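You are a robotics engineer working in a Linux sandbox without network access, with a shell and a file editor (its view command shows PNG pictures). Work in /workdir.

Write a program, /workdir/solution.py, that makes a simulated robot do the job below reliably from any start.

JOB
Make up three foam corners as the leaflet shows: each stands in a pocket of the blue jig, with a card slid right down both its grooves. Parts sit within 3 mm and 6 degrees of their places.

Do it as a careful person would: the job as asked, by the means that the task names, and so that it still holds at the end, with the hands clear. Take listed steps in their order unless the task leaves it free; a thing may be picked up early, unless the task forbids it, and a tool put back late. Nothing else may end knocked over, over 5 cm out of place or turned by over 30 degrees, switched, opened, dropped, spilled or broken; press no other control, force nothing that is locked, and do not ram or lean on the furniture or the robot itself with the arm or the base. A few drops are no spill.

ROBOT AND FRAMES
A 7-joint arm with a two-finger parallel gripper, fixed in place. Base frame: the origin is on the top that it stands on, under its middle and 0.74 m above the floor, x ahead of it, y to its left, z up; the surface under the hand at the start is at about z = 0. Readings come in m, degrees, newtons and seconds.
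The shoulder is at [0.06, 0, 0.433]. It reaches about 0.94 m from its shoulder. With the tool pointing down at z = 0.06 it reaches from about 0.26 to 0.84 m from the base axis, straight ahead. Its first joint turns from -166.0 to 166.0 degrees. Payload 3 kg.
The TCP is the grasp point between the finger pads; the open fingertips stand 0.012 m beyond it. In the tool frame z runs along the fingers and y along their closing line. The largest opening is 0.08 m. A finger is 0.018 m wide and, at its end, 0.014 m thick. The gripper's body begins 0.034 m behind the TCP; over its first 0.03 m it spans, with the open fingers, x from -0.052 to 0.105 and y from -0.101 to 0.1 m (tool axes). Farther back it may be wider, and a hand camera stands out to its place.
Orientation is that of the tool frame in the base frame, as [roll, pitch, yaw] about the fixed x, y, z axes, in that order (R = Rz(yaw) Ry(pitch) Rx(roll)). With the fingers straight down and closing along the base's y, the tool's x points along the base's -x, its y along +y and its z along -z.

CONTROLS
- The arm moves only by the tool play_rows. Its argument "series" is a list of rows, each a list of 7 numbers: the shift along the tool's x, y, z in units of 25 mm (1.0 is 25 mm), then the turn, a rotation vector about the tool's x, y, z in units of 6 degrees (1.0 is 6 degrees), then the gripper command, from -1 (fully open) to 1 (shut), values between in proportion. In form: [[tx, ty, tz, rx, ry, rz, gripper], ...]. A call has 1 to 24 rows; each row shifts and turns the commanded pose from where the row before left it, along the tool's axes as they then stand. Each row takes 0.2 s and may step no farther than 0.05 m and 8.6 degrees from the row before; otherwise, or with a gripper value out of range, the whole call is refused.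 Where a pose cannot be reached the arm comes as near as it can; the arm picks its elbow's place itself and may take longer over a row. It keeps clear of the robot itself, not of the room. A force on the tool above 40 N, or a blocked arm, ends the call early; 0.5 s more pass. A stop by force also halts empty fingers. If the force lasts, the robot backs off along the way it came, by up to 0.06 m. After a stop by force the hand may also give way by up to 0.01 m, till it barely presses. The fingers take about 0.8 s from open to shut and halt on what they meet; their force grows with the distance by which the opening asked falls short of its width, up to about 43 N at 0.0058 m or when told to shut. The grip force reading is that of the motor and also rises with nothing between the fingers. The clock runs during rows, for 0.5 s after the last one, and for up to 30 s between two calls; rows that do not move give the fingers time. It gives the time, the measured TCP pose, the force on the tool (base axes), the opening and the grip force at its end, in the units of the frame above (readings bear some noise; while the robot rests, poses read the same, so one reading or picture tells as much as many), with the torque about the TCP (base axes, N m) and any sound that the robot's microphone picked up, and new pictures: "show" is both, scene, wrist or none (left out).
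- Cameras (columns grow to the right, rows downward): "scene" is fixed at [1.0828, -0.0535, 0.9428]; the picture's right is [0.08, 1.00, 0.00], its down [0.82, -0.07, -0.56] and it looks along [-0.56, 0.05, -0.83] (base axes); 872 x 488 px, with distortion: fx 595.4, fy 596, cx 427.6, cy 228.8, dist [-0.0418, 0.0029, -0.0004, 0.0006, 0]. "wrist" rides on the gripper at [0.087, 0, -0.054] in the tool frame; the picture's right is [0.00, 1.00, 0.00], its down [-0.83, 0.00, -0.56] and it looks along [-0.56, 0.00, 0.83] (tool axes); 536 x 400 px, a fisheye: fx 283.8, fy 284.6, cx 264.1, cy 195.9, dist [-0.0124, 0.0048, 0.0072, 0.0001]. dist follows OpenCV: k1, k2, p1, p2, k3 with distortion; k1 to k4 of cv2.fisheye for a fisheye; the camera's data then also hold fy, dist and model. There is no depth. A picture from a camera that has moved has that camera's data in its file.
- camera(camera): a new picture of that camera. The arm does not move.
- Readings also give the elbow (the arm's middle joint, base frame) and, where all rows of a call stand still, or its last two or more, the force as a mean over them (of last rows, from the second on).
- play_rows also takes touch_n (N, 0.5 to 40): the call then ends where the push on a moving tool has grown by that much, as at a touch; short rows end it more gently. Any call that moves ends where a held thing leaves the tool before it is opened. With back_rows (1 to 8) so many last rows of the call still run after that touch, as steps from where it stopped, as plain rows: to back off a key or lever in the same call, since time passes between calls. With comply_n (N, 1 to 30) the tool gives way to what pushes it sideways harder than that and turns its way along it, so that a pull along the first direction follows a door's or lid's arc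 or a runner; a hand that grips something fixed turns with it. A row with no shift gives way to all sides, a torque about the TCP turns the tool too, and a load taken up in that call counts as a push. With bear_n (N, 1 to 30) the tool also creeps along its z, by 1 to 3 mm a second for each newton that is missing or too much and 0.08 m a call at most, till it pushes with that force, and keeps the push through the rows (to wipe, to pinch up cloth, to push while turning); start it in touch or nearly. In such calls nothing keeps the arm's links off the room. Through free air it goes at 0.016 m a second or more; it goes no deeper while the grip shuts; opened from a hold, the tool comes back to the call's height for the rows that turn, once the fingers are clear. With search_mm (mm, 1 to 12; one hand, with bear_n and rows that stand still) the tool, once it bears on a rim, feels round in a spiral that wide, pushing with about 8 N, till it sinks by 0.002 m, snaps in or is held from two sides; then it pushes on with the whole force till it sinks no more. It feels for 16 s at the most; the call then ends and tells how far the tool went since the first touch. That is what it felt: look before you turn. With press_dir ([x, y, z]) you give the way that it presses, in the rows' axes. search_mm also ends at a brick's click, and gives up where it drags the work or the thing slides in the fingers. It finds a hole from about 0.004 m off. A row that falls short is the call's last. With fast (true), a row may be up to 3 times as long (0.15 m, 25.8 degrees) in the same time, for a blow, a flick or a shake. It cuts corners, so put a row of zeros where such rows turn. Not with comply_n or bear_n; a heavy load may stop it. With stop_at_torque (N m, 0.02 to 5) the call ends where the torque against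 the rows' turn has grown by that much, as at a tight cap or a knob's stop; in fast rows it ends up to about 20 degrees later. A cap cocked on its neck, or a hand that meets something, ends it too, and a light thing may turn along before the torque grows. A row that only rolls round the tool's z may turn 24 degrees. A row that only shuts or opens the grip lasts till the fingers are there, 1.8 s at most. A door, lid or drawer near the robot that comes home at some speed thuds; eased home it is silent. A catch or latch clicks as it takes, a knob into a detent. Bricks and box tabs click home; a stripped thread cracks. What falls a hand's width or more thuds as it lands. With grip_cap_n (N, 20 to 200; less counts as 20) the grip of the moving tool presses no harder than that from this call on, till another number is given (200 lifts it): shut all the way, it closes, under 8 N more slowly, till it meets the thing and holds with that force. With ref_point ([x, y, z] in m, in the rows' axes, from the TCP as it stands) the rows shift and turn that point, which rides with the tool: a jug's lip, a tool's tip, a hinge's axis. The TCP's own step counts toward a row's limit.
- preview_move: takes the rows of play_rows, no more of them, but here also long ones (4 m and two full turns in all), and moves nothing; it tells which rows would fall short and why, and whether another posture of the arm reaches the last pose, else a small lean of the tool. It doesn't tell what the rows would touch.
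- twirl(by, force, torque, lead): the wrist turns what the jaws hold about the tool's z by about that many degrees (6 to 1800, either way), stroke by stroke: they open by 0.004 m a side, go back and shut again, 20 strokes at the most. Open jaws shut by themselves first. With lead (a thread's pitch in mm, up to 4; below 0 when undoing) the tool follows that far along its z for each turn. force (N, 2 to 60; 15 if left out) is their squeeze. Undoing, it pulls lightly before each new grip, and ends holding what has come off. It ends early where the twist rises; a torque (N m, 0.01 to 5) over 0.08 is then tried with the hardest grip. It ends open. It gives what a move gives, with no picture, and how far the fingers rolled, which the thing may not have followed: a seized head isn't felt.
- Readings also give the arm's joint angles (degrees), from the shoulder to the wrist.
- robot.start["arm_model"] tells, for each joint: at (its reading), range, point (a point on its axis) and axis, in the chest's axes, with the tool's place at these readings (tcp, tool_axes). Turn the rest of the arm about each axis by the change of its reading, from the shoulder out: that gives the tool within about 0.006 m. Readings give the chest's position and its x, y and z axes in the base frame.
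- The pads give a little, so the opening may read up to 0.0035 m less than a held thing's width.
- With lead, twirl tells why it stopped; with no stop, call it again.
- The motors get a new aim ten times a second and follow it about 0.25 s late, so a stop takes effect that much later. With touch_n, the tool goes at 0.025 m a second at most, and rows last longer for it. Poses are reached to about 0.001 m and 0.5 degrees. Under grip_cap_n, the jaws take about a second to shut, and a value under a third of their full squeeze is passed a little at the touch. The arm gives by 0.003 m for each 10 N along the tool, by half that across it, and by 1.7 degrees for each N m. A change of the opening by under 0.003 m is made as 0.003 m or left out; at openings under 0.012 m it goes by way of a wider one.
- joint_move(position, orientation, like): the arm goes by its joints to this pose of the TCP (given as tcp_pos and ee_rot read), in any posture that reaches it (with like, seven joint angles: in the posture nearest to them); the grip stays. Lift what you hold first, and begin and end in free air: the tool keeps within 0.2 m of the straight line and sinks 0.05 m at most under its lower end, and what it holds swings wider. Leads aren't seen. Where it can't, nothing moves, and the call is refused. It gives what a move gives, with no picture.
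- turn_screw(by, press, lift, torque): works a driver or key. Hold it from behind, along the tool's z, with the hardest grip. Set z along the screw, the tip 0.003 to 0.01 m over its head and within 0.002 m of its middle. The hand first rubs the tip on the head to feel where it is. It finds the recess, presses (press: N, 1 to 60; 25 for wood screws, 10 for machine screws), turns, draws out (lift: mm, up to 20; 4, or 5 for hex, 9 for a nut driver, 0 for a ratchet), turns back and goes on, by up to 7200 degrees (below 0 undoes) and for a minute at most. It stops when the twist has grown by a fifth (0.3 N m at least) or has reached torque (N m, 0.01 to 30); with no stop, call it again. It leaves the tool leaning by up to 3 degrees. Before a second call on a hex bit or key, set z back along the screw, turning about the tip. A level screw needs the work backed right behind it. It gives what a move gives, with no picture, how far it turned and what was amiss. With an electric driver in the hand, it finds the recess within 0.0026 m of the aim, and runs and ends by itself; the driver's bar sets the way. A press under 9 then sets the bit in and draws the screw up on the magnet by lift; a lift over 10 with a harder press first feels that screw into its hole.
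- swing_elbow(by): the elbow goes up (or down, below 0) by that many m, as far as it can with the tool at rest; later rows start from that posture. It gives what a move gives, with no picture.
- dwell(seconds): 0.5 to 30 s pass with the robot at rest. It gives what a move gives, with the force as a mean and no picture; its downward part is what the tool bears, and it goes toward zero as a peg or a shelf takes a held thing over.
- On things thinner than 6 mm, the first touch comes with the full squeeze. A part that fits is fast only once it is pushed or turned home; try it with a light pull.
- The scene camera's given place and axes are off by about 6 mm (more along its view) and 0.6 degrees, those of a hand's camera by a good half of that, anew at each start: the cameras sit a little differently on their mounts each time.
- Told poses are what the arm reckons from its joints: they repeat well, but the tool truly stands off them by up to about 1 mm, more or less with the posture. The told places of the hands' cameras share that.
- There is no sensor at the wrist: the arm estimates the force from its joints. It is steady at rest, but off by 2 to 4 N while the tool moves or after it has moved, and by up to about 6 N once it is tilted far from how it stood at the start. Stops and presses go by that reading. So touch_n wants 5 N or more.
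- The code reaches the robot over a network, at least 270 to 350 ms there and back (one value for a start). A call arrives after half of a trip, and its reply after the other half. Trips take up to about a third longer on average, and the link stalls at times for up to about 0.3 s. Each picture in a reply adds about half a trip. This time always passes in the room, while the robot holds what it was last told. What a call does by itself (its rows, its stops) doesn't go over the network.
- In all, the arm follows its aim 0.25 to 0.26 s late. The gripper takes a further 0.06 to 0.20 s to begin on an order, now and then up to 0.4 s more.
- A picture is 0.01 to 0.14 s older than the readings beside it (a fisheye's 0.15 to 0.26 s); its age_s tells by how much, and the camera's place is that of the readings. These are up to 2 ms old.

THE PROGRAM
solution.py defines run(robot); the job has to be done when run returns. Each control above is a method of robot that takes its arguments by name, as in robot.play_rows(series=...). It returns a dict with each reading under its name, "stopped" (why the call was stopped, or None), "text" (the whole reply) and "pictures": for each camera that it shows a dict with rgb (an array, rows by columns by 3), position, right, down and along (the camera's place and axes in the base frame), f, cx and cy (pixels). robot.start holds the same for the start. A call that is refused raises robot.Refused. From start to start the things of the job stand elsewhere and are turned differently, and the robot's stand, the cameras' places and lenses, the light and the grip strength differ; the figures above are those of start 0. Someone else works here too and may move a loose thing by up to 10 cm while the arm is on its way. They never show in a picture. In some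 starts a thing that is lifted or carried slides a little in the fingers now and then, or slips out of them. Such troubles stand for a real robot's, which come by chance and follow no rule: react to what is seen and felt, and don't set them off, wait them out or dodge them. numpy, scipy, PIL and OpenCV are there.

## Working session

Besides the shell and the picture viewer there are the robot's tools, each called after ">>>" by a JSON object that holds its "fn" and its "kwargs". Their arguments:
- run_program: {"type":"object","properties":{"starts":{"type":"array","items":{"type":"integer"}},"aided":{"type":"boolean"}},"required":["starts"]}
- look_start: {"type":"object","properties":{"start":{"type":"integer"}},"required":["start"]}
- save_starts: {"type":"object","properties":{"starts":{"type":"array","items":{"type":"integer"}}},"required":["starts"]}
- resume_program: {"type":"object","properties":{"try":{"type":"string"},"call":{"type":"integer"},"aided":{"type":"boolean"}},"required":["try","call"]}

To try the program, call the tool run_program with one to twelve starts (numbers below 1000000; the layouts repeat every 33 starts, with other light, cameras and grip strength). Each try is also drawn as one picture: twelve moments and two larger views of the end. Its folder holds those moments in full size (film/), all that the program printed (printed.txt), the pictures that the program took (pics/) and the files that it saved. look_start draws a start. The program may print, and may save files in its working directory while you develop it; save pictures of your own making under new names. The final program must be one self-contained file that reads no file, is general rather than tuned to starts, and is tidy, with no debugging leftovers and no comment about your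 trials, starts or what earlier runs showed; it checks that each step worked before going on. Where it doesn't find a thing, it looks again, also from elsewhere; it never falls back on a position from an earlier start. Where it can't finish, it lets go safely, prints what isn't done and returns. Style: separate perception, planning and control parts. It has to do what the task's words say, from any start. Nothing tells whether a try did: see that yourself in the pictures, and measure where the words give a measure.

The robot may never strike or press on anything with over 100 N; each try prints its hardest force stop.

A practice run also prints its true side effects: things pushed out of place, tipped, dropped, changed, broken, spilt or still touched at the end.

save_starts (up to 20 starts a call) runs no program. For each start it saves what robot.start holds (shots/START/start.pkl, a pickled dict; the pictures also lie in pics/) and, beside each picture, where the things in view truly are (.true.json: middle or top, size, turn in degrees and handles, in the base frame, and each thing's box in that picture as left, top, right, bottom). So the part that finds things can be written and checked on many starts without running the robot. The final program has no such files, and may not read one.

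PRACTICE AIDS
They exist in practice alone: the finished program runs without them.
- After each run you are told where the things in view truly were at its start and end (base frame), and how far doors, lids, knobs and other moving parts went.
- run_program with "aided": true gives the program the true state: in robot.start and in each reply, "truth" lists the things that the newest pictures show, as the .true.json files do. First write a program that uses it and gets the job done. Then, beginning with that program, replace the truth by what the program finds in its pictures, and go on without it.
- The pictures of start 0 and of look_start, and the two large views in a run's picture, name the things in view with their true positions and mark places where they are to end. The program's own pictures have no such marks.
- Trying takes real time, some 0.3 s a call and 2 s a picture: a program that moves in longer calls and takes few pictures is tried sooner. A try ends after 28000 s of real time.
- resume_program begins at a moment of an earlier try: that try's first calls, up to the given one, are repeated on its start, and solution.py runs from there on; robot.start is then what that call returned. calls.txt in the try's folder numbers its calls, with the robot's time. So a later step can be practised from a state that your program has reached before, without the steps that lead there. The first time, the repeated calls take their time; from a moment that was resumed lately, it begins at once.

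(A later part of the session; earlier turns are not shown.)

>>> {"fn": "run_program", "kwargs": {"starts": [8,14,20,26], "aided": true}}

```text
start 8: the program ran to its end; ended at 2351 s after 883 calls; force stops 1, the hardest at 40 N; side effects: none; picture: runs/052_start8/film.png
truly, at the start (base frame, m): corner jig middle [0.549, -0.054, 0.015], turned -134.0 degrees; grooved foam corner middle [0.759, -0.392, 0.056], turned 123.0 degrees; kraft facing card middle [0.438, 0.127, 0.047], turned 140.0 degrees; kraft facing card middle [0.401, 0.082, 0.047], turned 140.0 degrees; grooved foam corner middle [0.699, -0.282, 0.056], turned -149.0 degrees; kraft facing card middle [0.367, 0.043, 0.047], turned 140.0 degrees; kraft facing card middle [0.372, 0.178, 0.047], turned 140.0 degrees; grooved foam corner middle [0.882, -0.252, 0.057], turned -95.0 degrees; kraft facing card middle [0.337, 0.136, 0.047], turned 140.0 degrees; kraft facing card middle [0.301, 0.094, 0.047], turned 140.0 degrees; card stand middle [0.37, 0.11, 0.012], turned 140.0 degrees; corner leaflet middle [0.317, -0.32, 0.133], turned 127.0 degrees
truly, at the end (base frame, m): corner jig middle [0.549, -0.054, 0.015], turned -134.0 degrees; grooved foam corner middle [0.544, -0.054, 0.064], turned -134.0 degrees; kraft facing card middle [0.625, 0.158, 0.003], turned 152.0 degrees; kraft facing card middle [0.586, 0.159, 0.003], turned 27.0 degrees; grooved foam corner middle [0.623, 0.028, 0.064], turned -134.0 degrees; kraft facing card middle [0.583, 0.171, 0.001], turned 138.0 degrees; kraft facing card middle [0.632, 0.004, 0.073], turned 46.0 degrees; grooved foam corner middle [0.466, -0.136, 0.064], turned -133.0 degrees; kraft facing card middle [0.631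, 0.053, 0.073], turned 135.0 degrees; kraft facing card middle [0.553, -0.078, 0.073], turned 46.0 degrees; card stand middle [0.37, 0.111, 0.012], turned 139.0 degrees
e card v6/196 0.48 [588. 160.   7.] t90 n9 [([625, 158, 3], 93), ([586, 159, 3], 92), ([583, 171, 1], 90)]
662 Done card v3/199 0.49 [587. 160.   9.] t90 n11 [([625, 158, 3], 93), ([586, 159, 3], 92), ([583, 171, 1], 90)]
666 Done card v4/200 0.30 [601. 152.  14.] t92 n12 [([625, 158, 3], 93), ([586, 159, 3], 92), ([583, 171, 1], 90)]
670 Done card v5/201 0.53 [587. 160.   4.] t89 n2 
672 Done card v6/202 0.32 [602. 153.  12.] t91 n10 [([625, 158, 3], 93), ([586, 159, 3], 92), ([583, 171, 1], 90)]
737 Done restock False
737 Setback: no card is left in the stand.
749 Done card v3/230 0.23 [592. 159.  13.] t103 n16 [([625, 158, 3], 93), ([586, 159, 3], 92), ([583, 171, 1], 90)
753 Done card v4/231 0.24 [595. 156.  11.] t83 n10 [([625, 158, 3], 93), ([586, 159, 3], 92), ([583, 171, 1], 90)]
757 Done card v5/232 0.21 [598. 160.  14.] t91 n4 [([625, 158, 3], 93), ([586, 159, 3], 92), ([583, 171, 1], 90)]
759 Done card v6/233 0.20 [595. 157.  11.] t83 n10 [([625, 158, 3], 93), ([586, 159, 3], 92), ([583, 171, 1], 90)]
765 Done card v3/236 0.45 [588. 160.  11.] t89 n29 [([625, 158, 3], 93), ([586, 159, 3], 92), ([583, 171, 1], 90)]
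768 Done card v4/237 0.31 [593. 155.  12.] t94 n17 [([625, 158, 3], 93), ([586, 159, 3], 92), ([583, 171, 1], 90)]
772 Done card v5/238 0.29 [596. 155.  10.] t96 n12 [([625, 158, 3], 93), ([586, 159, 3], 92), ([583, 171, 1], 90)]
774 Done card v6/239 0.28 [595. 155.  10.] t84 n13 [([625, 158, 3], 93), ([586, 159, 3], 92), ([583, 171, 1], 90)]
782 Done card v3/242 0.59 [589. 159.   9.] t90 n20 [([625, 158, 3], 93), ([586, 159, 3], 92), ([583, 171, 1], 90)]
787 Done card v4/243 0.36 [587. 159.   9.] t94 n14 [([625, 158, 3], 93), ([586, 159, 3], 92), ([583, 171, 1], 90)]
791 Done card v5/244 0.34 [587. 159.   9.] t94 n13 [([625, 158, 3], 93), ([586, 159, 3], 92), ([583, 171, 1], 90)]
793 Done card v6/245 0.32 [588. 159.   8.] t85 n13 [([625, 158, 3], 93), ([586, 159, 3], 92), ([583, 171, 1], 90)]
800 Done card v3/248 0.31 [595. 152.  20.] t80 n27 [([625, 158, 3], 93), ([586, 159, 3], 92), ([583, 171, 1], 90)]
804 Done card v4/249 0.47 [587. 160.   6.] t90 n1 
808 Done card v5/250 0.33 [601. 152.  10.] t91 n11 [([625, 158, 3], 93), ([586, 159, 3], 92), ([583, 171, 1], 90)]
810 Done card v6/251 0.34 [601. 151.  11.] t90 n15 [([625, 158, 3], 93), ([586, 159, 3], 92), ([583, 171, 1], 90)]
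875 Done restock False
875 Setback: no card is left in the stand.
880 Not done: the corner in pocket 2 isn't made up; the corner in pocket 3 isn't made up.

start 14: the program ran to its end; ended at 3110 s after 1254 calls; force stops 4, the hardest at 40 N; side effects: none; picture: runs/052_start14/film.png
truly, at the start (base frame, m): corner jig middle [0.429, 0.357, 0.015], turned 140.0 degrees; grooved foam corner middle [0.87, 0.263, 0.056], turned 119.0 degrees; kraft facing card middle [0.167, 0.394, 0.047], turned 180.0 degrees; kraft facing card middle [0.167, 0.335, 0.047], turned 180.0 degrees; grooved foam corner middle [0.682, 0.277, 0.056], turned -88.0 degrees; kraft facing card middle [0.167, 0.284, 0.047], turned 180.0 degrees; kraft facing card middle [0.083, 0.39, 0.047], turned 180.0 degrees; grooved foam corner middle [0.745, 0.401, 0.056], turned 93.0 degrees; kraft facing card middle [0.083, 0.335, 0.047], turned 180.0 degrees; kraft facing card middle [0.083, 0.28, 0.047], turned 180.0 degrees; card stand middle [0.125, 0.337, 0.012], turned 180.0 degrees; corner leaflet middle [0.426, 0.001, 0.133], turned -166.0 degrees
truly, at the end (base frame, m): corner jig middle [0.429, 0.357, 0.015], turned 140.0 degrees; grooved foam corner middle [0.342, 0.433, 0.064], turned 140.0 degrees; kraft facing card middle [0.491, 0.278, 0.073], turned 140.0 degrees; kraft facing card middle [0.319, 0.421, 0.073], turned -40.0 degrees; grooved foam corner middle [0.515, 0.289, 0.064], turned 140.0 degrees; kraft facing card middle [0.124, 0.327, 0.016], turned 179.0 degrees; kraft facing card middle [0.539, 0.282, 0.073], turned 50.0 degrees; grooved foam corner middle [0.43, 0.362, 0.064], turned 140.0 degrees; kraft facing card middle [0.406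, 0.35, 0.073], turned 140.0 degrees; kraft facing card middle [0.455, 0.355, 0.073], turned 50.0 degrees; card stand middle [0.122, 0.336, 0.012], turned 179.0 degrees
[-74. 340.  15.] > [-35. 350.] 0 0s
744 Done card v3/163 0.88 [-32. 362.  17.] t90 n24 
744 Done None 1s
766 Done card v3/172 0.86 [-32. 362.  17.] t90 n24 
766 Done nudge0 [-17. 301.  15.] > [-29. 349.] 0 0s
779 Done card v3/175 0.88 [-32. 362.  17.] t91 n24 
779 Done nudge0 [-73. 340.  15.] > [-34. 349.] 0 0s
794 Done card v3/178 0.86 [-31. 362.  17.] t90 n24 
794 Done None 1s
875 Done restock False
875 Setback: no card is left in the stand.
901 Done card v3/216 0.86 [127. 326.  17.] t90 n22 
901 Done nudge0 [ 81. 315.  15.] > [121. 314.] 0 0s
916 Done card v3/219 0.87 [126. 326.  17.] t90 n24 
916 Done nudge0 [125. 263.  15.] > [126. 313.] 0 1s
931 Done card v3/222 0.85 [127. 326.  17.] t90 n24 
931 Done nudge0 [172. 313.  15.] > [132. 314.] 0 1s
952 Done card v3/225 0.84 [124. 326.  17.] t90 n24 
952 Done None 3s
960 Done card v3/228 0.83 [122. 327.  17.] t91 n23 
960 Done nudge0 [ 77. 315.  15.] > [117. 315.] 0 0s
973 Done card v3/231 0.81 [124. 326.  17.] t90 n24 
973 Done nudge0 [123. 263.  15.] > [124. 313.] 0 1s
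987 Done card v3/234 0.81 [124. 326.  17.] t90 n24 
987 Done nudge0 [169. 313.  15.] > [129. 314.] 0 1s
1003 Done card v3/237 0.84 [124. 326.  17.] t90 n24 
1003 Done None 3s
1011 Done card v3/240 0.84 [123. 327.  17.] t89 n23 
1011 Done nudge0 [122. 264.  15.] > [123. 314.] 0 0s
1025 Done card v3/243 0.85 [124. 326.  17.] t90 n24 
1025 Done nudge0 [ 79. 316.  15.] > [119. 315.] 0 0s
1039 Done card v3/246 0.80 [124. 326.  17.] t90 n24 
1039 Done nudge0 [169. 313.  15.] > [129. 314.] 0 1s
1058 Done card v3/249 0.82 [123. 327.  17.] t90 n24 
1058 Done None 3s
1065 Done card v3/252 0.85 [123. 327.  17.] t90 n24 
1065 Done nudge0 [121. 264.  15.] > [123. 314.] 0 0s
1080 Done card v3/255 0.85 [124. 326.  17.] t90 n24 
1080 Done nudge0 [ 78. 316.  15.] > [118. 315.] 0 0s
1092 Done card v3/258 0.83 [124. 326.  17.] t90 n24 
1092 Done nudge0 [169. 313.  15.] > [129. 314.] 0 1s
1108 Done card v3/261 0.85 [124. 326.  17.] t90 n24 
1108 Done None 3s
1116 Done card v3/264 0.85 [124. 328.  17.] t90 n24 
1116 Done nudge0 [ 78. 317.  15.] > [118. 316.] 0 0s
1130 Done card v3/267 0.83 [124. 326.  17.] t90 n24 
1130 Done nudge0 [122. 263.  15.] > [123. 313.] 0 1s
1146 Done card v3/270 0.88 [124. 326.  17.] t90 n24 
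1146 Done nudge0 [169. 313.  15.] > [129. 314.] 0 1s
1161 Done card v3/273 0.86 [124. 326.  17.] t90 n24 
1161 Done None 3s
1246 Done restock False
1246 Setback: no card is left in the stand.
1251 Not done: the corner in pocket 3 isn't made up.

start 20: the program ran to its end; ended at 2208 s after 931 calls; force stops 6, the hardest at 40 N; side effects: none; picture: runs/052_start20/film.png
truly, at the start (base frame, m): corner jig middle [0.448, 0.305, 0.015], turned 144.0 degrees; grooved foam corner middle [0.858, 0.225, 0.056], turned -176.0 degrees; kraft facing card middle [0.217, 0.344, 0.047], turned 180.0 degrees; kraft facing card middle [0.217, 0.285, 0.047], turned 180.0 degrees; grooved foam corner middle [0.732, 0.227, 0.056], turned -88.0 degrees; kraft facing card middle [0.217, 0.234, 0.047], turned 180.0 degrees; kraft facing card middle [0.133, 0.34, 0.047], turned 180.0 degrees; grooved foam corner middle [0.779, 0.422, 0.055], turned 50.0 degrees; kraft facing card middle [0.133, 0.285, 0.047], turned 180.0 degrees; kraft facing card middle [0.133, 0.23, 0.047], turned 180.0 degrees; card stand middle [0.175, 0.287, 0.012], turned 180.0 degrees
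truly, at the end (base frame, m): corner jig middle [0.448, 0.305, 0.015], turned 144.0 degrees; grooved foam corner middle [0.448, 0.31, 0.064], turned 144.0 degrees; kraft facing card middle [0.298, 0.256, 0.001], turned 88.0 degrees; kraft facing card middle [0.473, 0.304, 0.073], turned 54.0 degrees; grooved foam corner middle [0.539, 0.243, 0.064], turned 144.0 degrees; kraft facing card middle [0.426, 0.297, 0.073], turned 144.0 degrees; kraft facing card middle [0.516, 0.23, 0.073], turned 143.0 degrees; grooved foam corner middle [0.357, 0.376, 0.064], turned 144.0 degrees; kraft facing card middle [0.564, 0.237, 0.073], turned 54.0 degrees; kraft facing card middle [0.18, 0.23, 0.018], turned -167.0 degrees; card stand middle [0.176, 0.288, 0.013], turned 180.0 degrees
9 Done None 2s
389 Done restock False
443 Done card v3/101 0.88 [148. 332.  17.] t90 n25 
443 Done nudge0 [110. 360.  15.] > [158. 346.] 0 0s
461 Done card v3/104 0.76 [227. 387.  18.] t91 n21 
461 Done None 1s
471 Done card v3/107 0.89 [228. 389.  18.] t90 n27 
480 Done card v3/110 0.86 [152. 326.  16.] t90 n25 
480 Done nudge0 [116. 361.  15.] > [163. 343.] 0 0s
495 Done card v3/113 0.79 [232. 386.  19.] t90 n21 
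495 Done None 1s
502 Done card v3/116 0.88 [156. 323.  16.] t89 n23 
502 Done nudge0 [194. 280.  21.] > [161. 304.] 0 1s
516 Done card v3/119 0.88 [156. 323.  16.] t90 n24 
516 Done nudge0 [204. 335.  15.] > [165. 342.] 0 1s
531 Done card v3/122 0.90 [121. 328.  17.] t90 n26 
531 Done nudge0 [ 74. 319.  15.] > [113. 313.] 0 0s
543 Done card v3/125 0.88 [121. 327.  17.] t90 n25 
543 Done None 2s
551 Done card v3/128 0.77 [204. 382.  18.] t88 n21 
551 Done None 1s
613 Done restock False
613 Setback: no card is left in the stand.
621 Setback: the fingers met something on the way to the card stand.
680 Done card v3/164 0.80 [204. 382.  18.] t90 n22 
680 Done None 1s
687 Done card v3/167 0.76 [204. 382.  19.] t91 n23 
696 Done card v3/170 0.88 [121. 327.  17.] t90 n25 
696 Done nudge0 [ 74. 321.  15.] > [150. 297.] 0 0s
709 Done card v3/173 0.88 [121. 327.  17.] t90 n25 
709 Done nudge0 [159. 284.  29.] > [126. 308.] 0 1s
722 Done card v3/176 0.89 [121. 327.  17.] t90 n25 
722 Done nudge0 [169. 340.  15.] > [129. 346.] 0 1s
738 Done card v3/179 0.89 [ 86. 328.  18.] t90 n28 
738 Done None 1s
747 Done card v3/182 0.88 [ 86. 328.  17.] t90 n27 
747 Done nudge0 [132. 336.  15.] > [ 93. 343.] 0 1s
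762 Done card v3/185 0.88 [ 46. 334.  18.] t90 n28 
762 Done None 0s
769 Done card v3/188 0.50 [160. 343.  44.] t15 n82 [([144, 362, 18], 90), ([46, 332, 18], 90)]
772 Done card v4/189 0.85 [145. 363.  17.] t90 n26 
772 Done nudge0 [ 92. 398.  15.] > [159. 354.] 0 0s
787 Done card v3/192 0.93 [193. 330.   1.] t90 n3 
787 Done nudge22 [173. 293.   9.] > [211. 358.] 43 0s
801 Done card v3/195 0.91 [194. 330.   1.] t90 n3 
801 Done nudge22 [217. 366.   9.] > [186. 319.] 0 0s
816 Done card v3/198 0.89 [168. 291.   0.] t89 n1 
816 Done nudge22 [147. 254.   9.] > [215. 335.] 62 0s
835 Done card v3/201 0.90 [168. 291.   1.] t89 n1 
835 Done nudge22 [191. 327.   9.] > [185. 317.] 0 0s
850 Done card v3/204 0.88 [166. 289.   0.] t90 n1 
850 Done None 11s
912 Done restock False
912 Setback: no card is left in the stand.
928 Not done: the corner in pocket 3 isn't made up.

start 26: the program ran to its end; ended at 3139 s after 1253 calls; force stops 7, the hardest at 40 N; side effects: none; picture: runs/052_start26/film.png
truly, at the start (base frame, m): corner jig middle [0.415, 0.337, 0.015], turned -180.0 degrees; grooved foam corner middle [0.906, 0.255, 0.053], turned 20.0 degrees; kraft facing card middle [0.167, 0.397, 0.047], turned 180.0 degrees; kraft facing card middle [0.167, 0.339, 0.047], turned 180.0 degrees; grooved foam corner middle [0.681, 0.278, 0.056], turned -88.0 degrees; kraft facing card middle [0.167, 0.287, 0.047], turned 180.0 degrees; kraft facing card middle [0.083, 0.394, 0.047], turned 180.0 degrees; grooved foam corner middle [0.789, 0.475, 0.055], turned 55.0 degrees; kraft facing card middle [0.083, 0.339, 0.047], turned 180.0 degrees; kraft facing card middle [0.083, 0.284, 0.047], turned 180.0 degrees; card stand middle [0.125, 0.34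, 0.012], turned 180.0 degrees; corner leaflet middle [0.418, 0.017, 0.133], turned -175.0 degrees
truly, at the end (base frame, m): corner jig middle [0.415, 0.337, 0.015], turned -180.0 degrees; grooved foam corner middle [0.299, 0.341, 0.064], turned 180.0 degrees; kraft facing card middle [0.514, 0.316, 0.073], turned 0.0 degrees; kraft facing card middle [0.128, 0.36, 0.016], turned 180.0 degrees; grooved foam corner middle [0.524, 0.34, 0.064], turned -180.0 degrees; kraft facing card middle [0.436, 0.351, 0.073], turned 89.0 degrees; kraft facing card middle [0.547, 0.352, 0.073], turned 90.0 degrees; grooved foam corner middle [0.412, 0.341, 0.064], turned 180.0 degrees; kraft facing card middle [0.402, 0.318, 0.073], turned 0.0 degrees; kraft facing card middle [0.287, 0.318, 0.073], turned -180.0 degrees; card stand middle [0.126, 0.341, 0.012], turned 180.0 degrees
131. 425.] 0 0s
831 Done card v3/205 0.89 [127. 368.  17.] t89 n24 
831 Done nudge0 [172. 366.  15.] > [132. 368.] 0 3s
846 Done card v3/208 0.87 [ 93. 369.  17.] t89 n24 
846 Done None 5s
855 Done card v3/212 0.85 [ 93. 369.  17.] t90 n24 
855 Done nudge0 [ 93. 306.  15.] > [ 92. 426.] 0 0s
869 Done card v3/215 0.88 [ 93. 368.  17.] t89 n24 
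869 Done nudge0 [138. 368.  15.] > [ 98. 368.] 0 3s
884 Done card v3/218 0.86 [ 59. 368.  17.] t90 n24 
884 Done nudge0 [ 14. 365.  15.] > [ 64. 368.] 0 5s
898 Done card v3/221 0.87 [ 61. 368.  17.] t89 n24 
898 Done None 6s
907 Done card v3/224 0.81 [ 61. 368.  18.] t89 n23 
907 Done nudge0 [ 66. 306.  15.] > [ 56. 425.] 0 0s
921 Done card v3/227 0.87 [ 61. 367.  18.] t91 n24 
921 Done nudge0 [ 16. 366.  15.] > [ 76. 368.] 0 3s
938 Done card v3/230 0.88 [ 73. 370.  17.] t89 n24 
938 Done nudge0 [119. 370.  15.] > [ 79. 370.] 0 4s
952 Done card v3/233 0.83 [ 40. 368.  17.] t90 n24 
952 Done None 6s
976 Done card v3/242 0.81 [ 40. 368.  17.] t90 n24 
976 Done nudge0 [ 44. 305.  15.] > [ 36. 425.] 0 0s
990 Done card v3/245 0.86 [ 40. 368.  17.] t90 n24 
990 Done nudge0 [ -5. 366.  15.] > [ 35. 368.] 0 3s
1005 Done card v3/248 0.88 [ 75. 368.  17.] t89 n24 
1005 Done nudge0 [120. 368.  15.] > [ 80. 368.] 0 4s
1021 Done card v3/252 0.83 [ 42. 367.  17.] t89 n24 
1021 Done None 6s
1029 Done card v3/256 0.88 [ 42. 367.  17.] t91 n24 
1029 Done nudge0 [ 44. 304.  15.] > [ 40. 424.] 0 0s
1044 Done card v3/259 0.82 [ 42. 367.  17.] t89 n24 
1044 Done nudge0 [ -4. 365.  15.] > [ 36. 367.] 0 3s
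1057 Done card v3/262 0.87 [ 43. 365.  17.] t91 n24 
1057 Done nudge0 [ 88. 367.  15.] > [ 48. 366.] 0 4s
1070 Done card v3/265 0.87 [  9. 362.  18.] t89 n24 
1070 Done None 5s
1077 Done card v3/268 0.79 [  9. 362.  18.] t91 n24 
1077 Done nudge0 [ 14. 299.  15.] > [  5. 419.] 0 0s
1094 Done card v3/271 0.84 [  9. 362.  18.] t89 n24 
1094 Done nudge0 [-36. 360.  15.] > [  4. 362.] 0 3s
1109 Done card v3/274 0.84 [ 11. 359.  17.] t90 n24 
1109 Done nudge0 [ 56. 363.  15.] > [ 16. 360.] 0 4s
1122 Done card v3/277 0.86 [-23. 355.  17.] t89 n24 
1122 Done nudge0 [-19. 292.  15.] > [-28. 422.] 0 0s
1135 Done card v3/280 0.87 [-23. 355.  17.] t91 n24 
1151 Done card v3/283 0.85 [-23. 355.  18.] t91 n24 
1151 Done nudge0 [-69. 352.  15.] > [-29. 355.] 0 3s
1167 Done card v3/286 0.86 [-23. 354.  17.] t89 n24 
1167 Done None 3s
1236 Done restock False
1236 Setback: no card is left in the stand.
1250 Not done: the corner in pocket 3 isn't made up.
```

```bash
cd /workdir; wc -l src/*.py; ls runs | tail -8; cat dev/build.sh; cat dev/ev.sh; cat dev/tr.sh
```

```text
   248 src/a_head.py
   235 src/b_view.py
   358 src/c_find.py
   139 src/c_stray.py
   367 src/d_plan.py
   258 src/d_stray.py
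   119 src/e_control.py
   297 src/f_scout.py
   528 src/g_job.py
  2549 total
048_start8
049_start26
050_start26
051_start26
052_start14
052_start20
052_start26
052_start8
#!/bin/bash
cd /workdir
if [ "$1" = final ]; then cat src/*.py > solution.py; else cat src/*.py dev/debug.py > solution.py; fi
python3 -c "import ast;ast.parse(open('/workdir/solution.py').read())" && wc -l solution.py
#!/bin/bash
# ev.sh run : condensed events
for d in /workdir/runs/$(printf %03d $1)_start*; do echo "== ${d##*_}"; grep -v -E "restock|left the tool \(inj" $d/printed.txt | sed 's/Done //; s/  */ /g; s/\. / /g; s/\.\]/]/g; s/\[ /[/g' | cut -c1-90 | awk '/(card|foam) v/{printf "%s  ", $0; next}{print}'; done
#!/bin/bash
# tr.sh run_start from_call to_call
f=/workdir/runs/$(printf %03d ${1%_*})_start${1#*_}/trace.txt
awk -v a=$2 -v b=$3 '/^[0-9]+ /{n=$1} n>=a && n<=b' $f | grep -v -E "picture<|preview_move" | sed -E 's/grooved foam corner/foam/; s/<insist//; s/<run//; s/  +/ /g' | cut -c1-${4:-190}
```

```bash
cd /workdir; cat src/d_stray.py
```

```text
SCOOP_OPENING, SCOOP_ANGLES, SLANTS = 28 * MM, (30, 35, 40, 45), (0, 22, 45)
SKIM, SHOVE_HEIGHTS = 3 * MM, np.array([3, 9, 17, 27, 33, 46, 60]) * MM
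JUTTING, PUSH_RADII = 15 * MM, (0.262, 0.755)
HALF_TURN = level_pose(0, 0, 0, 180)
FACE_UP = make_pose((0, -CARD_HEIGHT / 2, MM), turn([1, 0, 0], -90))
CARD_RIM = np.linspace(CARD_OUTLINE, np.roll(CARD_OUTLINE, -1, axis=0), 8).reshape(-1, 3)
CARD_RIM_NORMALS = np.tile([-UP, [1, 0, 0], UP, [-1, 0, 0]], (8, 1))
LYING_CARD = transform(FACE_UP, CARD_RIM) * [0.88, 0.92, 1]


def stands_at(card, place):
    """Whether a card stands at a place, whichever way round or up."""
    offset = transform(inverse(place), transform(card, CARD.middle)) - CARD.middle
    return np.all(np.abs(offset) < np.array([5, 2, 4]) * MM) and min(np.abs(np.diag(card.T @ place)[1:3])) > 0.99


def hand_has_room(poses, opening, things, edge, margin=2 * MM):
    """Whether the hand keeps clear of the things and of the table, which ends at its edge, at all these poses."""
    for tool in poses:
        points = points_of(whole_hand(tool, opening))
        beyond, above = transform(inverse(edge.pose), points)[:, 1:].T
        if np.maximum(beyond, above).min() < margin or gap_from(points, things) < margin:
            return False
    return True


def scoops(reach, card, edge, things, stretch=0.01):
    """Ways to take a stray card by a free end, which one pad raises till it lies along the fingers.

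    Each is the tool's poses from the approach to the pinch, and the card in the tool's frame.
    """
    for slant, lying in itertools.product(SLANTS, sorted((card, card @ END_FOR_END), key=lambda pose: -pose[2, 2])):
        held, lying = card_in_hand(CARD_GRIP_DEPTHS[0], slant), lying if lying[2, 1] > 0 else lying @ HALF_TURN
        steep = lying[2, 1] < 0.5
        slope = 90 if steep else np.degrees(np.arctan2(lying[2, 2], lying[2, 1]))
        if slope < -10 or (slant and not steep):
            continue
        for rise in sorted({min(90 - slope, angle) for angle in SCOOP_ANGLES}):
            raised = lying @ make_pose(axes=turn([1, 0, 0], -rise))
            contact = transform(raised, [0, -SCOOP_OPENING / 2, CARD_HEIGHT - MM])
            ends = [transform(lying, turn([1, 0, 0], -angle) @ UP * (CARD_HEIGHT + room)) for angle, room
                    in [(0, 5 * MM)] + [(angle, -1.5 * MM) for angle in np.arange(0, rise - 12, 6)]]
            for tool in sorted((raised @ flip @ inverse(held) for flip in (np.eye(4), HALF_TURN)),
                               key=lambda pose: -reach.roll_spare(pose)):
                way = [shifted(tool, end - contact) for end in ends * (len(ends) > 1)] + [tool]
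                way.insert(0, backed_off(way[0], 0.03))
                if (lean_of(tool) < 70 and reach.allows(way, stretch, 10 + stretch / 2 / MM)
                        and hand_has_room(way[:2] + way[:1:-3], SCOOP_OPENING, things, edge)):
                    yield way, held


class Relief:
    """How high the things stand over each spot of the table."""

    CELL = 2 * MM

    def __init__(self, things):
        self.tops = np.zeros(self._cells(WORKSPACE[1])[::-1] + 1, np.float32)
        parts = [transform(pose, [[*xy, z] for xy in outline for z in levels])
                 for solid, pose in things for outline, *levels in solid.prisms]
        for corners in sorted(parts, key=lambda corners: corners[:, 2].max()):
            cv2.fillConvexPoly(self.tops, cv2.convexHull(self._cells(corners)), corners[:, 2].max())

    def _cells(self, points):
        return np.int32((np.clip(points[..., :2], *WORKSPACE) - WORKSPACE[0]) / self.CELL + 0.5)

    def under(self, points):
        cells = self._cells(points)
        return self.tops[cells[..., 1], cells[..., 0]]


def footing(card):
    """A level pose on the table under a card's middle, with its y along the card."""
    return level_pose(*transform(card, CARD.middle)[:2], 0, np.degrees(np.arctan2(-card[0, 2], card[1, 2])))


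def finger_way(reach, way, opening, edge, things):
    """Poses of the tool, turned either way round, along which the hand has room; None if it has none."""
    for flip in sorted((np.eye(4), HALF_TURN), key=lambda flip: -reach.roll_spare(way[0] @ flip)):
        poses = [pose @ flip for pose in way]
        if (min(map(reach.radius, poses)) > PUSH_RADII[0] and reach.allows(poses)
                and hand_has_room(poses, opening, things, edge)):
            return poses
    return None


def grounded(way, edge):
    """A way that skims a surface, begun so low that the fingertips touch it; beyond the table, begun at its level."""
    return [shifted(way[0], (-2 * SKIM if edge.margin(way[0]) > 0 else MM / 2 - SKIM) * UP), *way[1:]]


def rim_facing(card, way):
    """Points on those of a card's edges that face a level direction; on all, if the card stands steeply across it."""
    return transform(card, CARD_RIM[(CARD_RIM_NORMALS @ card[:3, :3].T @ way > 0.15) | (abs(card[:3, 1] @ way) > 0.6)])


def snags(card, way, relief):
    """How far a card can slide till it comes over a thing, till it runs into one, and till it runs into a tall one."""
    leading, lengths = rim_facing(card, way), np.arange(-3, 250, 3) * MM
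    tops = relief.under(leading + lengths[:, None, None] * way)
    rises = np.diff(tops, axis=0, prepend=tops[:1]) > MM
    blocks = rises & (tops > leading[:, 2] + 1.5 * MM)
    return [lengths[met.any(axis=1)].min(initial=np.inf) for met in (rises, blocks, blocks & (tops > 0.04))]


def shoves(reach, card, edge, things, relief):
    """Ways of the shut fingers that slide a card clear of the things, or a little way where it may snag on one."""
    points, middle = transform(card, CARD.edge_points), transform(card, CARD.middle)
    lines = [np.cross(card[:3, 1], UP) if abs(card[2, 1]) < 0.98 else card[:3, 0]]
    lines += [pose[:3, 0] for solid, pose in things if solid in (JIG, STAND)]
    options = []
    for line, quarter in itertools.product(lines, range(0, 360, 90)):
        frame = level_pose(*middle[:2], 0, np.degrees(np.arctan2(line[1], line[0])) + quarter)
        way = frame[:3, 0]
        needed = next((length for length in np.arange(0.03, 0.25, 0.01)
                       if gap_from(points * [1, 1, 0] + length * way + MM * UP, things) > 8 * MM), None)
        snag, block, wall = snags(card, way, relief)
        if needed is None or wall < 0.03:
            continue
        goal = shifted(frame, needed * way)
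        if edge.margin(goal) < 0.03 or reach.radius(goal) < min(reach.radius(frame), CARD_RADIUS):
            continue
        cost, length = needed + 0.1 * (snag < needed) + 0.25 * (block < needed), min(needed, snag + 0.03, wall - 0.01)
        along, across, up = transform(inverse(frame), rim_facing(card, -way)).T
        for height, aside in itertools.product(SHOVE_HEIGHTS, np.arange(-32, 33, 4) * MM):
            met = (np.abs(across - aside) < 8 * MM) & (up < height + 0.025)
            if met.any():
                start = frame @ level_pose(along[met].min() - 0.022, aside, height + FINGERTIP)
                skims = height < 0.02 and abs(height - SKIM - relief.under(start[:3, 3])) < MM
                if up[met].max() > height + (-SKIM - MM if skims else 4 * MM):
                    options.append((cost + 3 * abs(aside) + height, start, length, skims))
    for (_, start, length, skims), yaw in itertools.product(sorted(options, key=lambda option: option[0]), (90, 0)):
        way = [start @ make_pose((x, 0, 0), turn(UP, yaw) @ HAND_DOWN) for x in np.arange(0, length + 0.015, 0.01)]
        if (hand_has_room([way[0], shifted(way[0], 0.02 * UP)], 0, [(CARD, card)], edge)
                and (way := finger_way(reach, way, 0, edge, things))):
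            yield grounded(way, edge) if skims else way, 0.0


class Push:
    """A push on an edge of a lying card, by both fingertips or by the back of one, straight on or round a bend.

    The tool's pose and the card's places, step by step, are given in the frame of the card's footing.
    """

    def __init__(self, side, bend, end_on):
        frame, self.opening = level_pose(0, 0, 0, side), 0.0 if end_on else CARD_OPENING
        behind = (CARD_HEIGHT if side % 180 else CARD_WIDTH) / 2 + (14 if end_on else 9) * MM
        self.tool = frame @ make_pose((-behind, 0, FINGERTIP + SKIM), turn(UP, 90 * end_on) @ HAND_DOWN)
        step = frame @ level_pose(0, 0, 0, bend / 2) @ level_pose(4 * MM, 0, 0, bend / 2) @ inverse(frame)
        self.places = np.array([np.linalg.matrix_power(step, count) for count in range(-2, 40 if bend else 60)])
        tips = itertools.product((-12 * MM, 12 * MM), np.linspace(-1, 1, 3) * (self.opening / 2 + 17 * MM), [14 * MM])
        palm = itertools.product((-0.035, 0.035), np.linspace(-0.105, 0.105, 15), [-0.03])
        self.hand = self.places @ self.tool @ np.c_[[*tips, *palm], np.ones(36)].T
        self.card = self.places[3:] @ np.c_[LYING_CARD, np.ones(len(LYING_CARD))].T

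    def free_places(self, reach, place, edge, relief):
        """The places that a card passes from a place on, till it or the hand would meet something or leave the table."""
        hand, card = (np.swapaxes(place @ points, 1, 2) for points in (self.hand, self.card))
        places = place @ self.places
        radii = np.linalg.norm((places @ self.tool)[:, :2, 3] - reach.shoulder[:2], axis=1)
        free = np.all(relief.under(hand) < hand[..., 2], axis=1) & (radii > PUSH_RADII[0]) & (radii < PUSH_RADII[1])
        free[3:] &= np.all(relief.under(card) < card[..., 2], axis=1)
        free[3:] &= edge.inside(places[3:]) > min(JUTTING - 4 * MM, edge.inside(place) - MM)
        return places[:np.cumprod(free).sum()]


PUSHES = [Push(side, bend, end_on) for bend, end_on in ((0, 0), (0, 1), (1.2, 0), (-1.2, 0), (2.4, 0), (-2.4, 0))
          for side in range(0, 360, 90)]


def juts_well(reach, place, edge, things):
    """Whether a card that juts over the table's edge at a place, or a little less, could well be scooped up."""
    card = shifted(place, -3 * MM * edge.pose[:3, 1]) @ FACE_UP
    return (abs(place[:3, 1] @ edge.pose[:3, 1]) > 0.75 and edge.span[0] + 0.04 < edge.along(place) < edge.span[1] - 0.04
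            and any(scoops(reach, card, edge, things, 0.022)))


def pushes(reach, card, edge, things, relief):
    """Ways of the fingers that begin the shortest series of pushes by which a lying card comes to jut well."""
    queue, seen = [(footing(card), None)], set()
    for place, first in queue:
        for push in PUSHES:
            places = push.free_places(reach, place, edge, relief)
            for count in range(len(places), 3, -5):
                end = places[count - 1]
                juts = edge.inside(end) < JUTTING
                key = juts, *np.round(end[:2, 3] / 0.025), round(yaw_of(end) / 18) % 10
                if key in seen or not (juts or edge.margin(end) > 0.025):
                    continue
                seen.add(key)
                tools, opening = first or ((places[:count] @ push.tool)[np.r_[0:count - 1:3, -1]], push.opening)
                queue.append((end, (tools, opening)))
                if juts and juts_well(reach, end, edge, things) and (way := finger_way(reach, tools, opening, edge, things)):
                    yield grounded(way, edge), opening


def direction_of(way):
    return unit((way[-1] - way[0])[:2, 3])


def plan_nudge(reach, card, futile, edge, things):
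    """The fingers' next way and opening for a stray card, in none of some directions; None if there is none."""
    relief, options = Relief(things), []
    if abs(card[2, 1]) > 0.97 and not relief.under(transform(footing(card), LYING_CARD)).any():
        options.append(pushes(reach, card, edge, things, relief))
    if not options or gap([(CARD, card)], things) < 8 * MM:
        options.append(shoves(reach, card, edge, things, relief))
    return next(((way, opening) for way, opening in itertools.chain(*options)
                 if all(direction_of(way) @ other < 0.9 for other in futile)), None)


HINGE, HOOK, SADDLE_OPENING = np.array([14.75, -14.75, 0]) * MM, np.array([-9, 9, 92]) * MM, 66 * MM


def lies_like_a_roof(foam):
    return foam[2, :3] @ APEX > 0.9


def plan_tipping(reach, foam, edge, things, margin=0.0):
    """Poses of the shut fingers that slip under the ridge of a corner lying like a roof, and tip it onto its floor."""
    def tipped(angle):
        return foam @ turn_about(HINGE, np.cross(UP, APEX), angle)

    if edge.inside(tipped(90)) < 0.03 + margin or gap([(FOAM, tipped(80))], tall(things)) <= margin:
        return None
    for lean in (45, 35):
        tool = foam @ make_pose(HOOK, turn(np.cross(APEX, UP), lean) @ np.c_[-UP, np.cross(APEX, UP), -APEX])
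        tool = tool @ make_pose((-11 * MM, 0, -3 * MM))
        way = [backed_off(tool, 0.035)] + [shifted(tool, transform(tipped(angle), HOOK) - transform(foam, HOOK))
                                           for angle in range(0, 64, 9)]
        if (reach.allows(way, LEAST_SPARE + margin, 15 + 2 * margin / MM)
                and gap(whole_hand(way[0], 0), things) > margin and hand_has_room(way, 0, things, edge)):
            return way
    return None


def plan_saddle(reach, foam, edge, things):
    """Poses of fingers astride a corner's ridge that turn it, push it sideways and turn it so that it can be tipped."""
    ridge, along = transform(foam, APEX_FOOT + 45 * MM * UP), unit(foam[:3, 2] * [1, 1, 0])
    starts = [make_pose(ridge - (SADDLE_OPENING / 2 - FINGERTIP - MM) * UP, np.c_[way, np.cross(way, UP), -UP])
              for way in (along, -along)]
    twists, lengths = range(-120, 121, 30), (0, 0.04, -0.04, 0.08, -0.08, 0.13, -0.13)
    progress = np.clip(np.linspace(0, 3, 10)[:, None] - [0, 1, 2], 0, 1)
    for first, length, second in sorted(itertools.product(twists, lengths, twists),
                                        key=lambda move: np.abs(move) @ [1, 2 / MM, 1])[1:]:
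        shift = length * turn(UP, first) @ np.cross(UP, along)
        changes = [shifted(turn_about(ridge, UP, a * first + c * second), b * shift) for a, b, c in progress]
        if (plan_tipping(reach, changes[-1] @ foam, edge, things, 10 * MM)
                and all(gap([(FOAM, change @ foam)], things) > -4 * MM for change in changes)):
            for start in starts:
                way = [change @ start for change in changes]
                headings = [reach.split(pose)[1] for pose in way]
                if (reach.allows(way) and np.abs(np.diff(headings)).max() < 90
                        and hand_has_room(way, SADDLE_OPENING, tall(things), edge)):
                    return way[::3]
    return None
```

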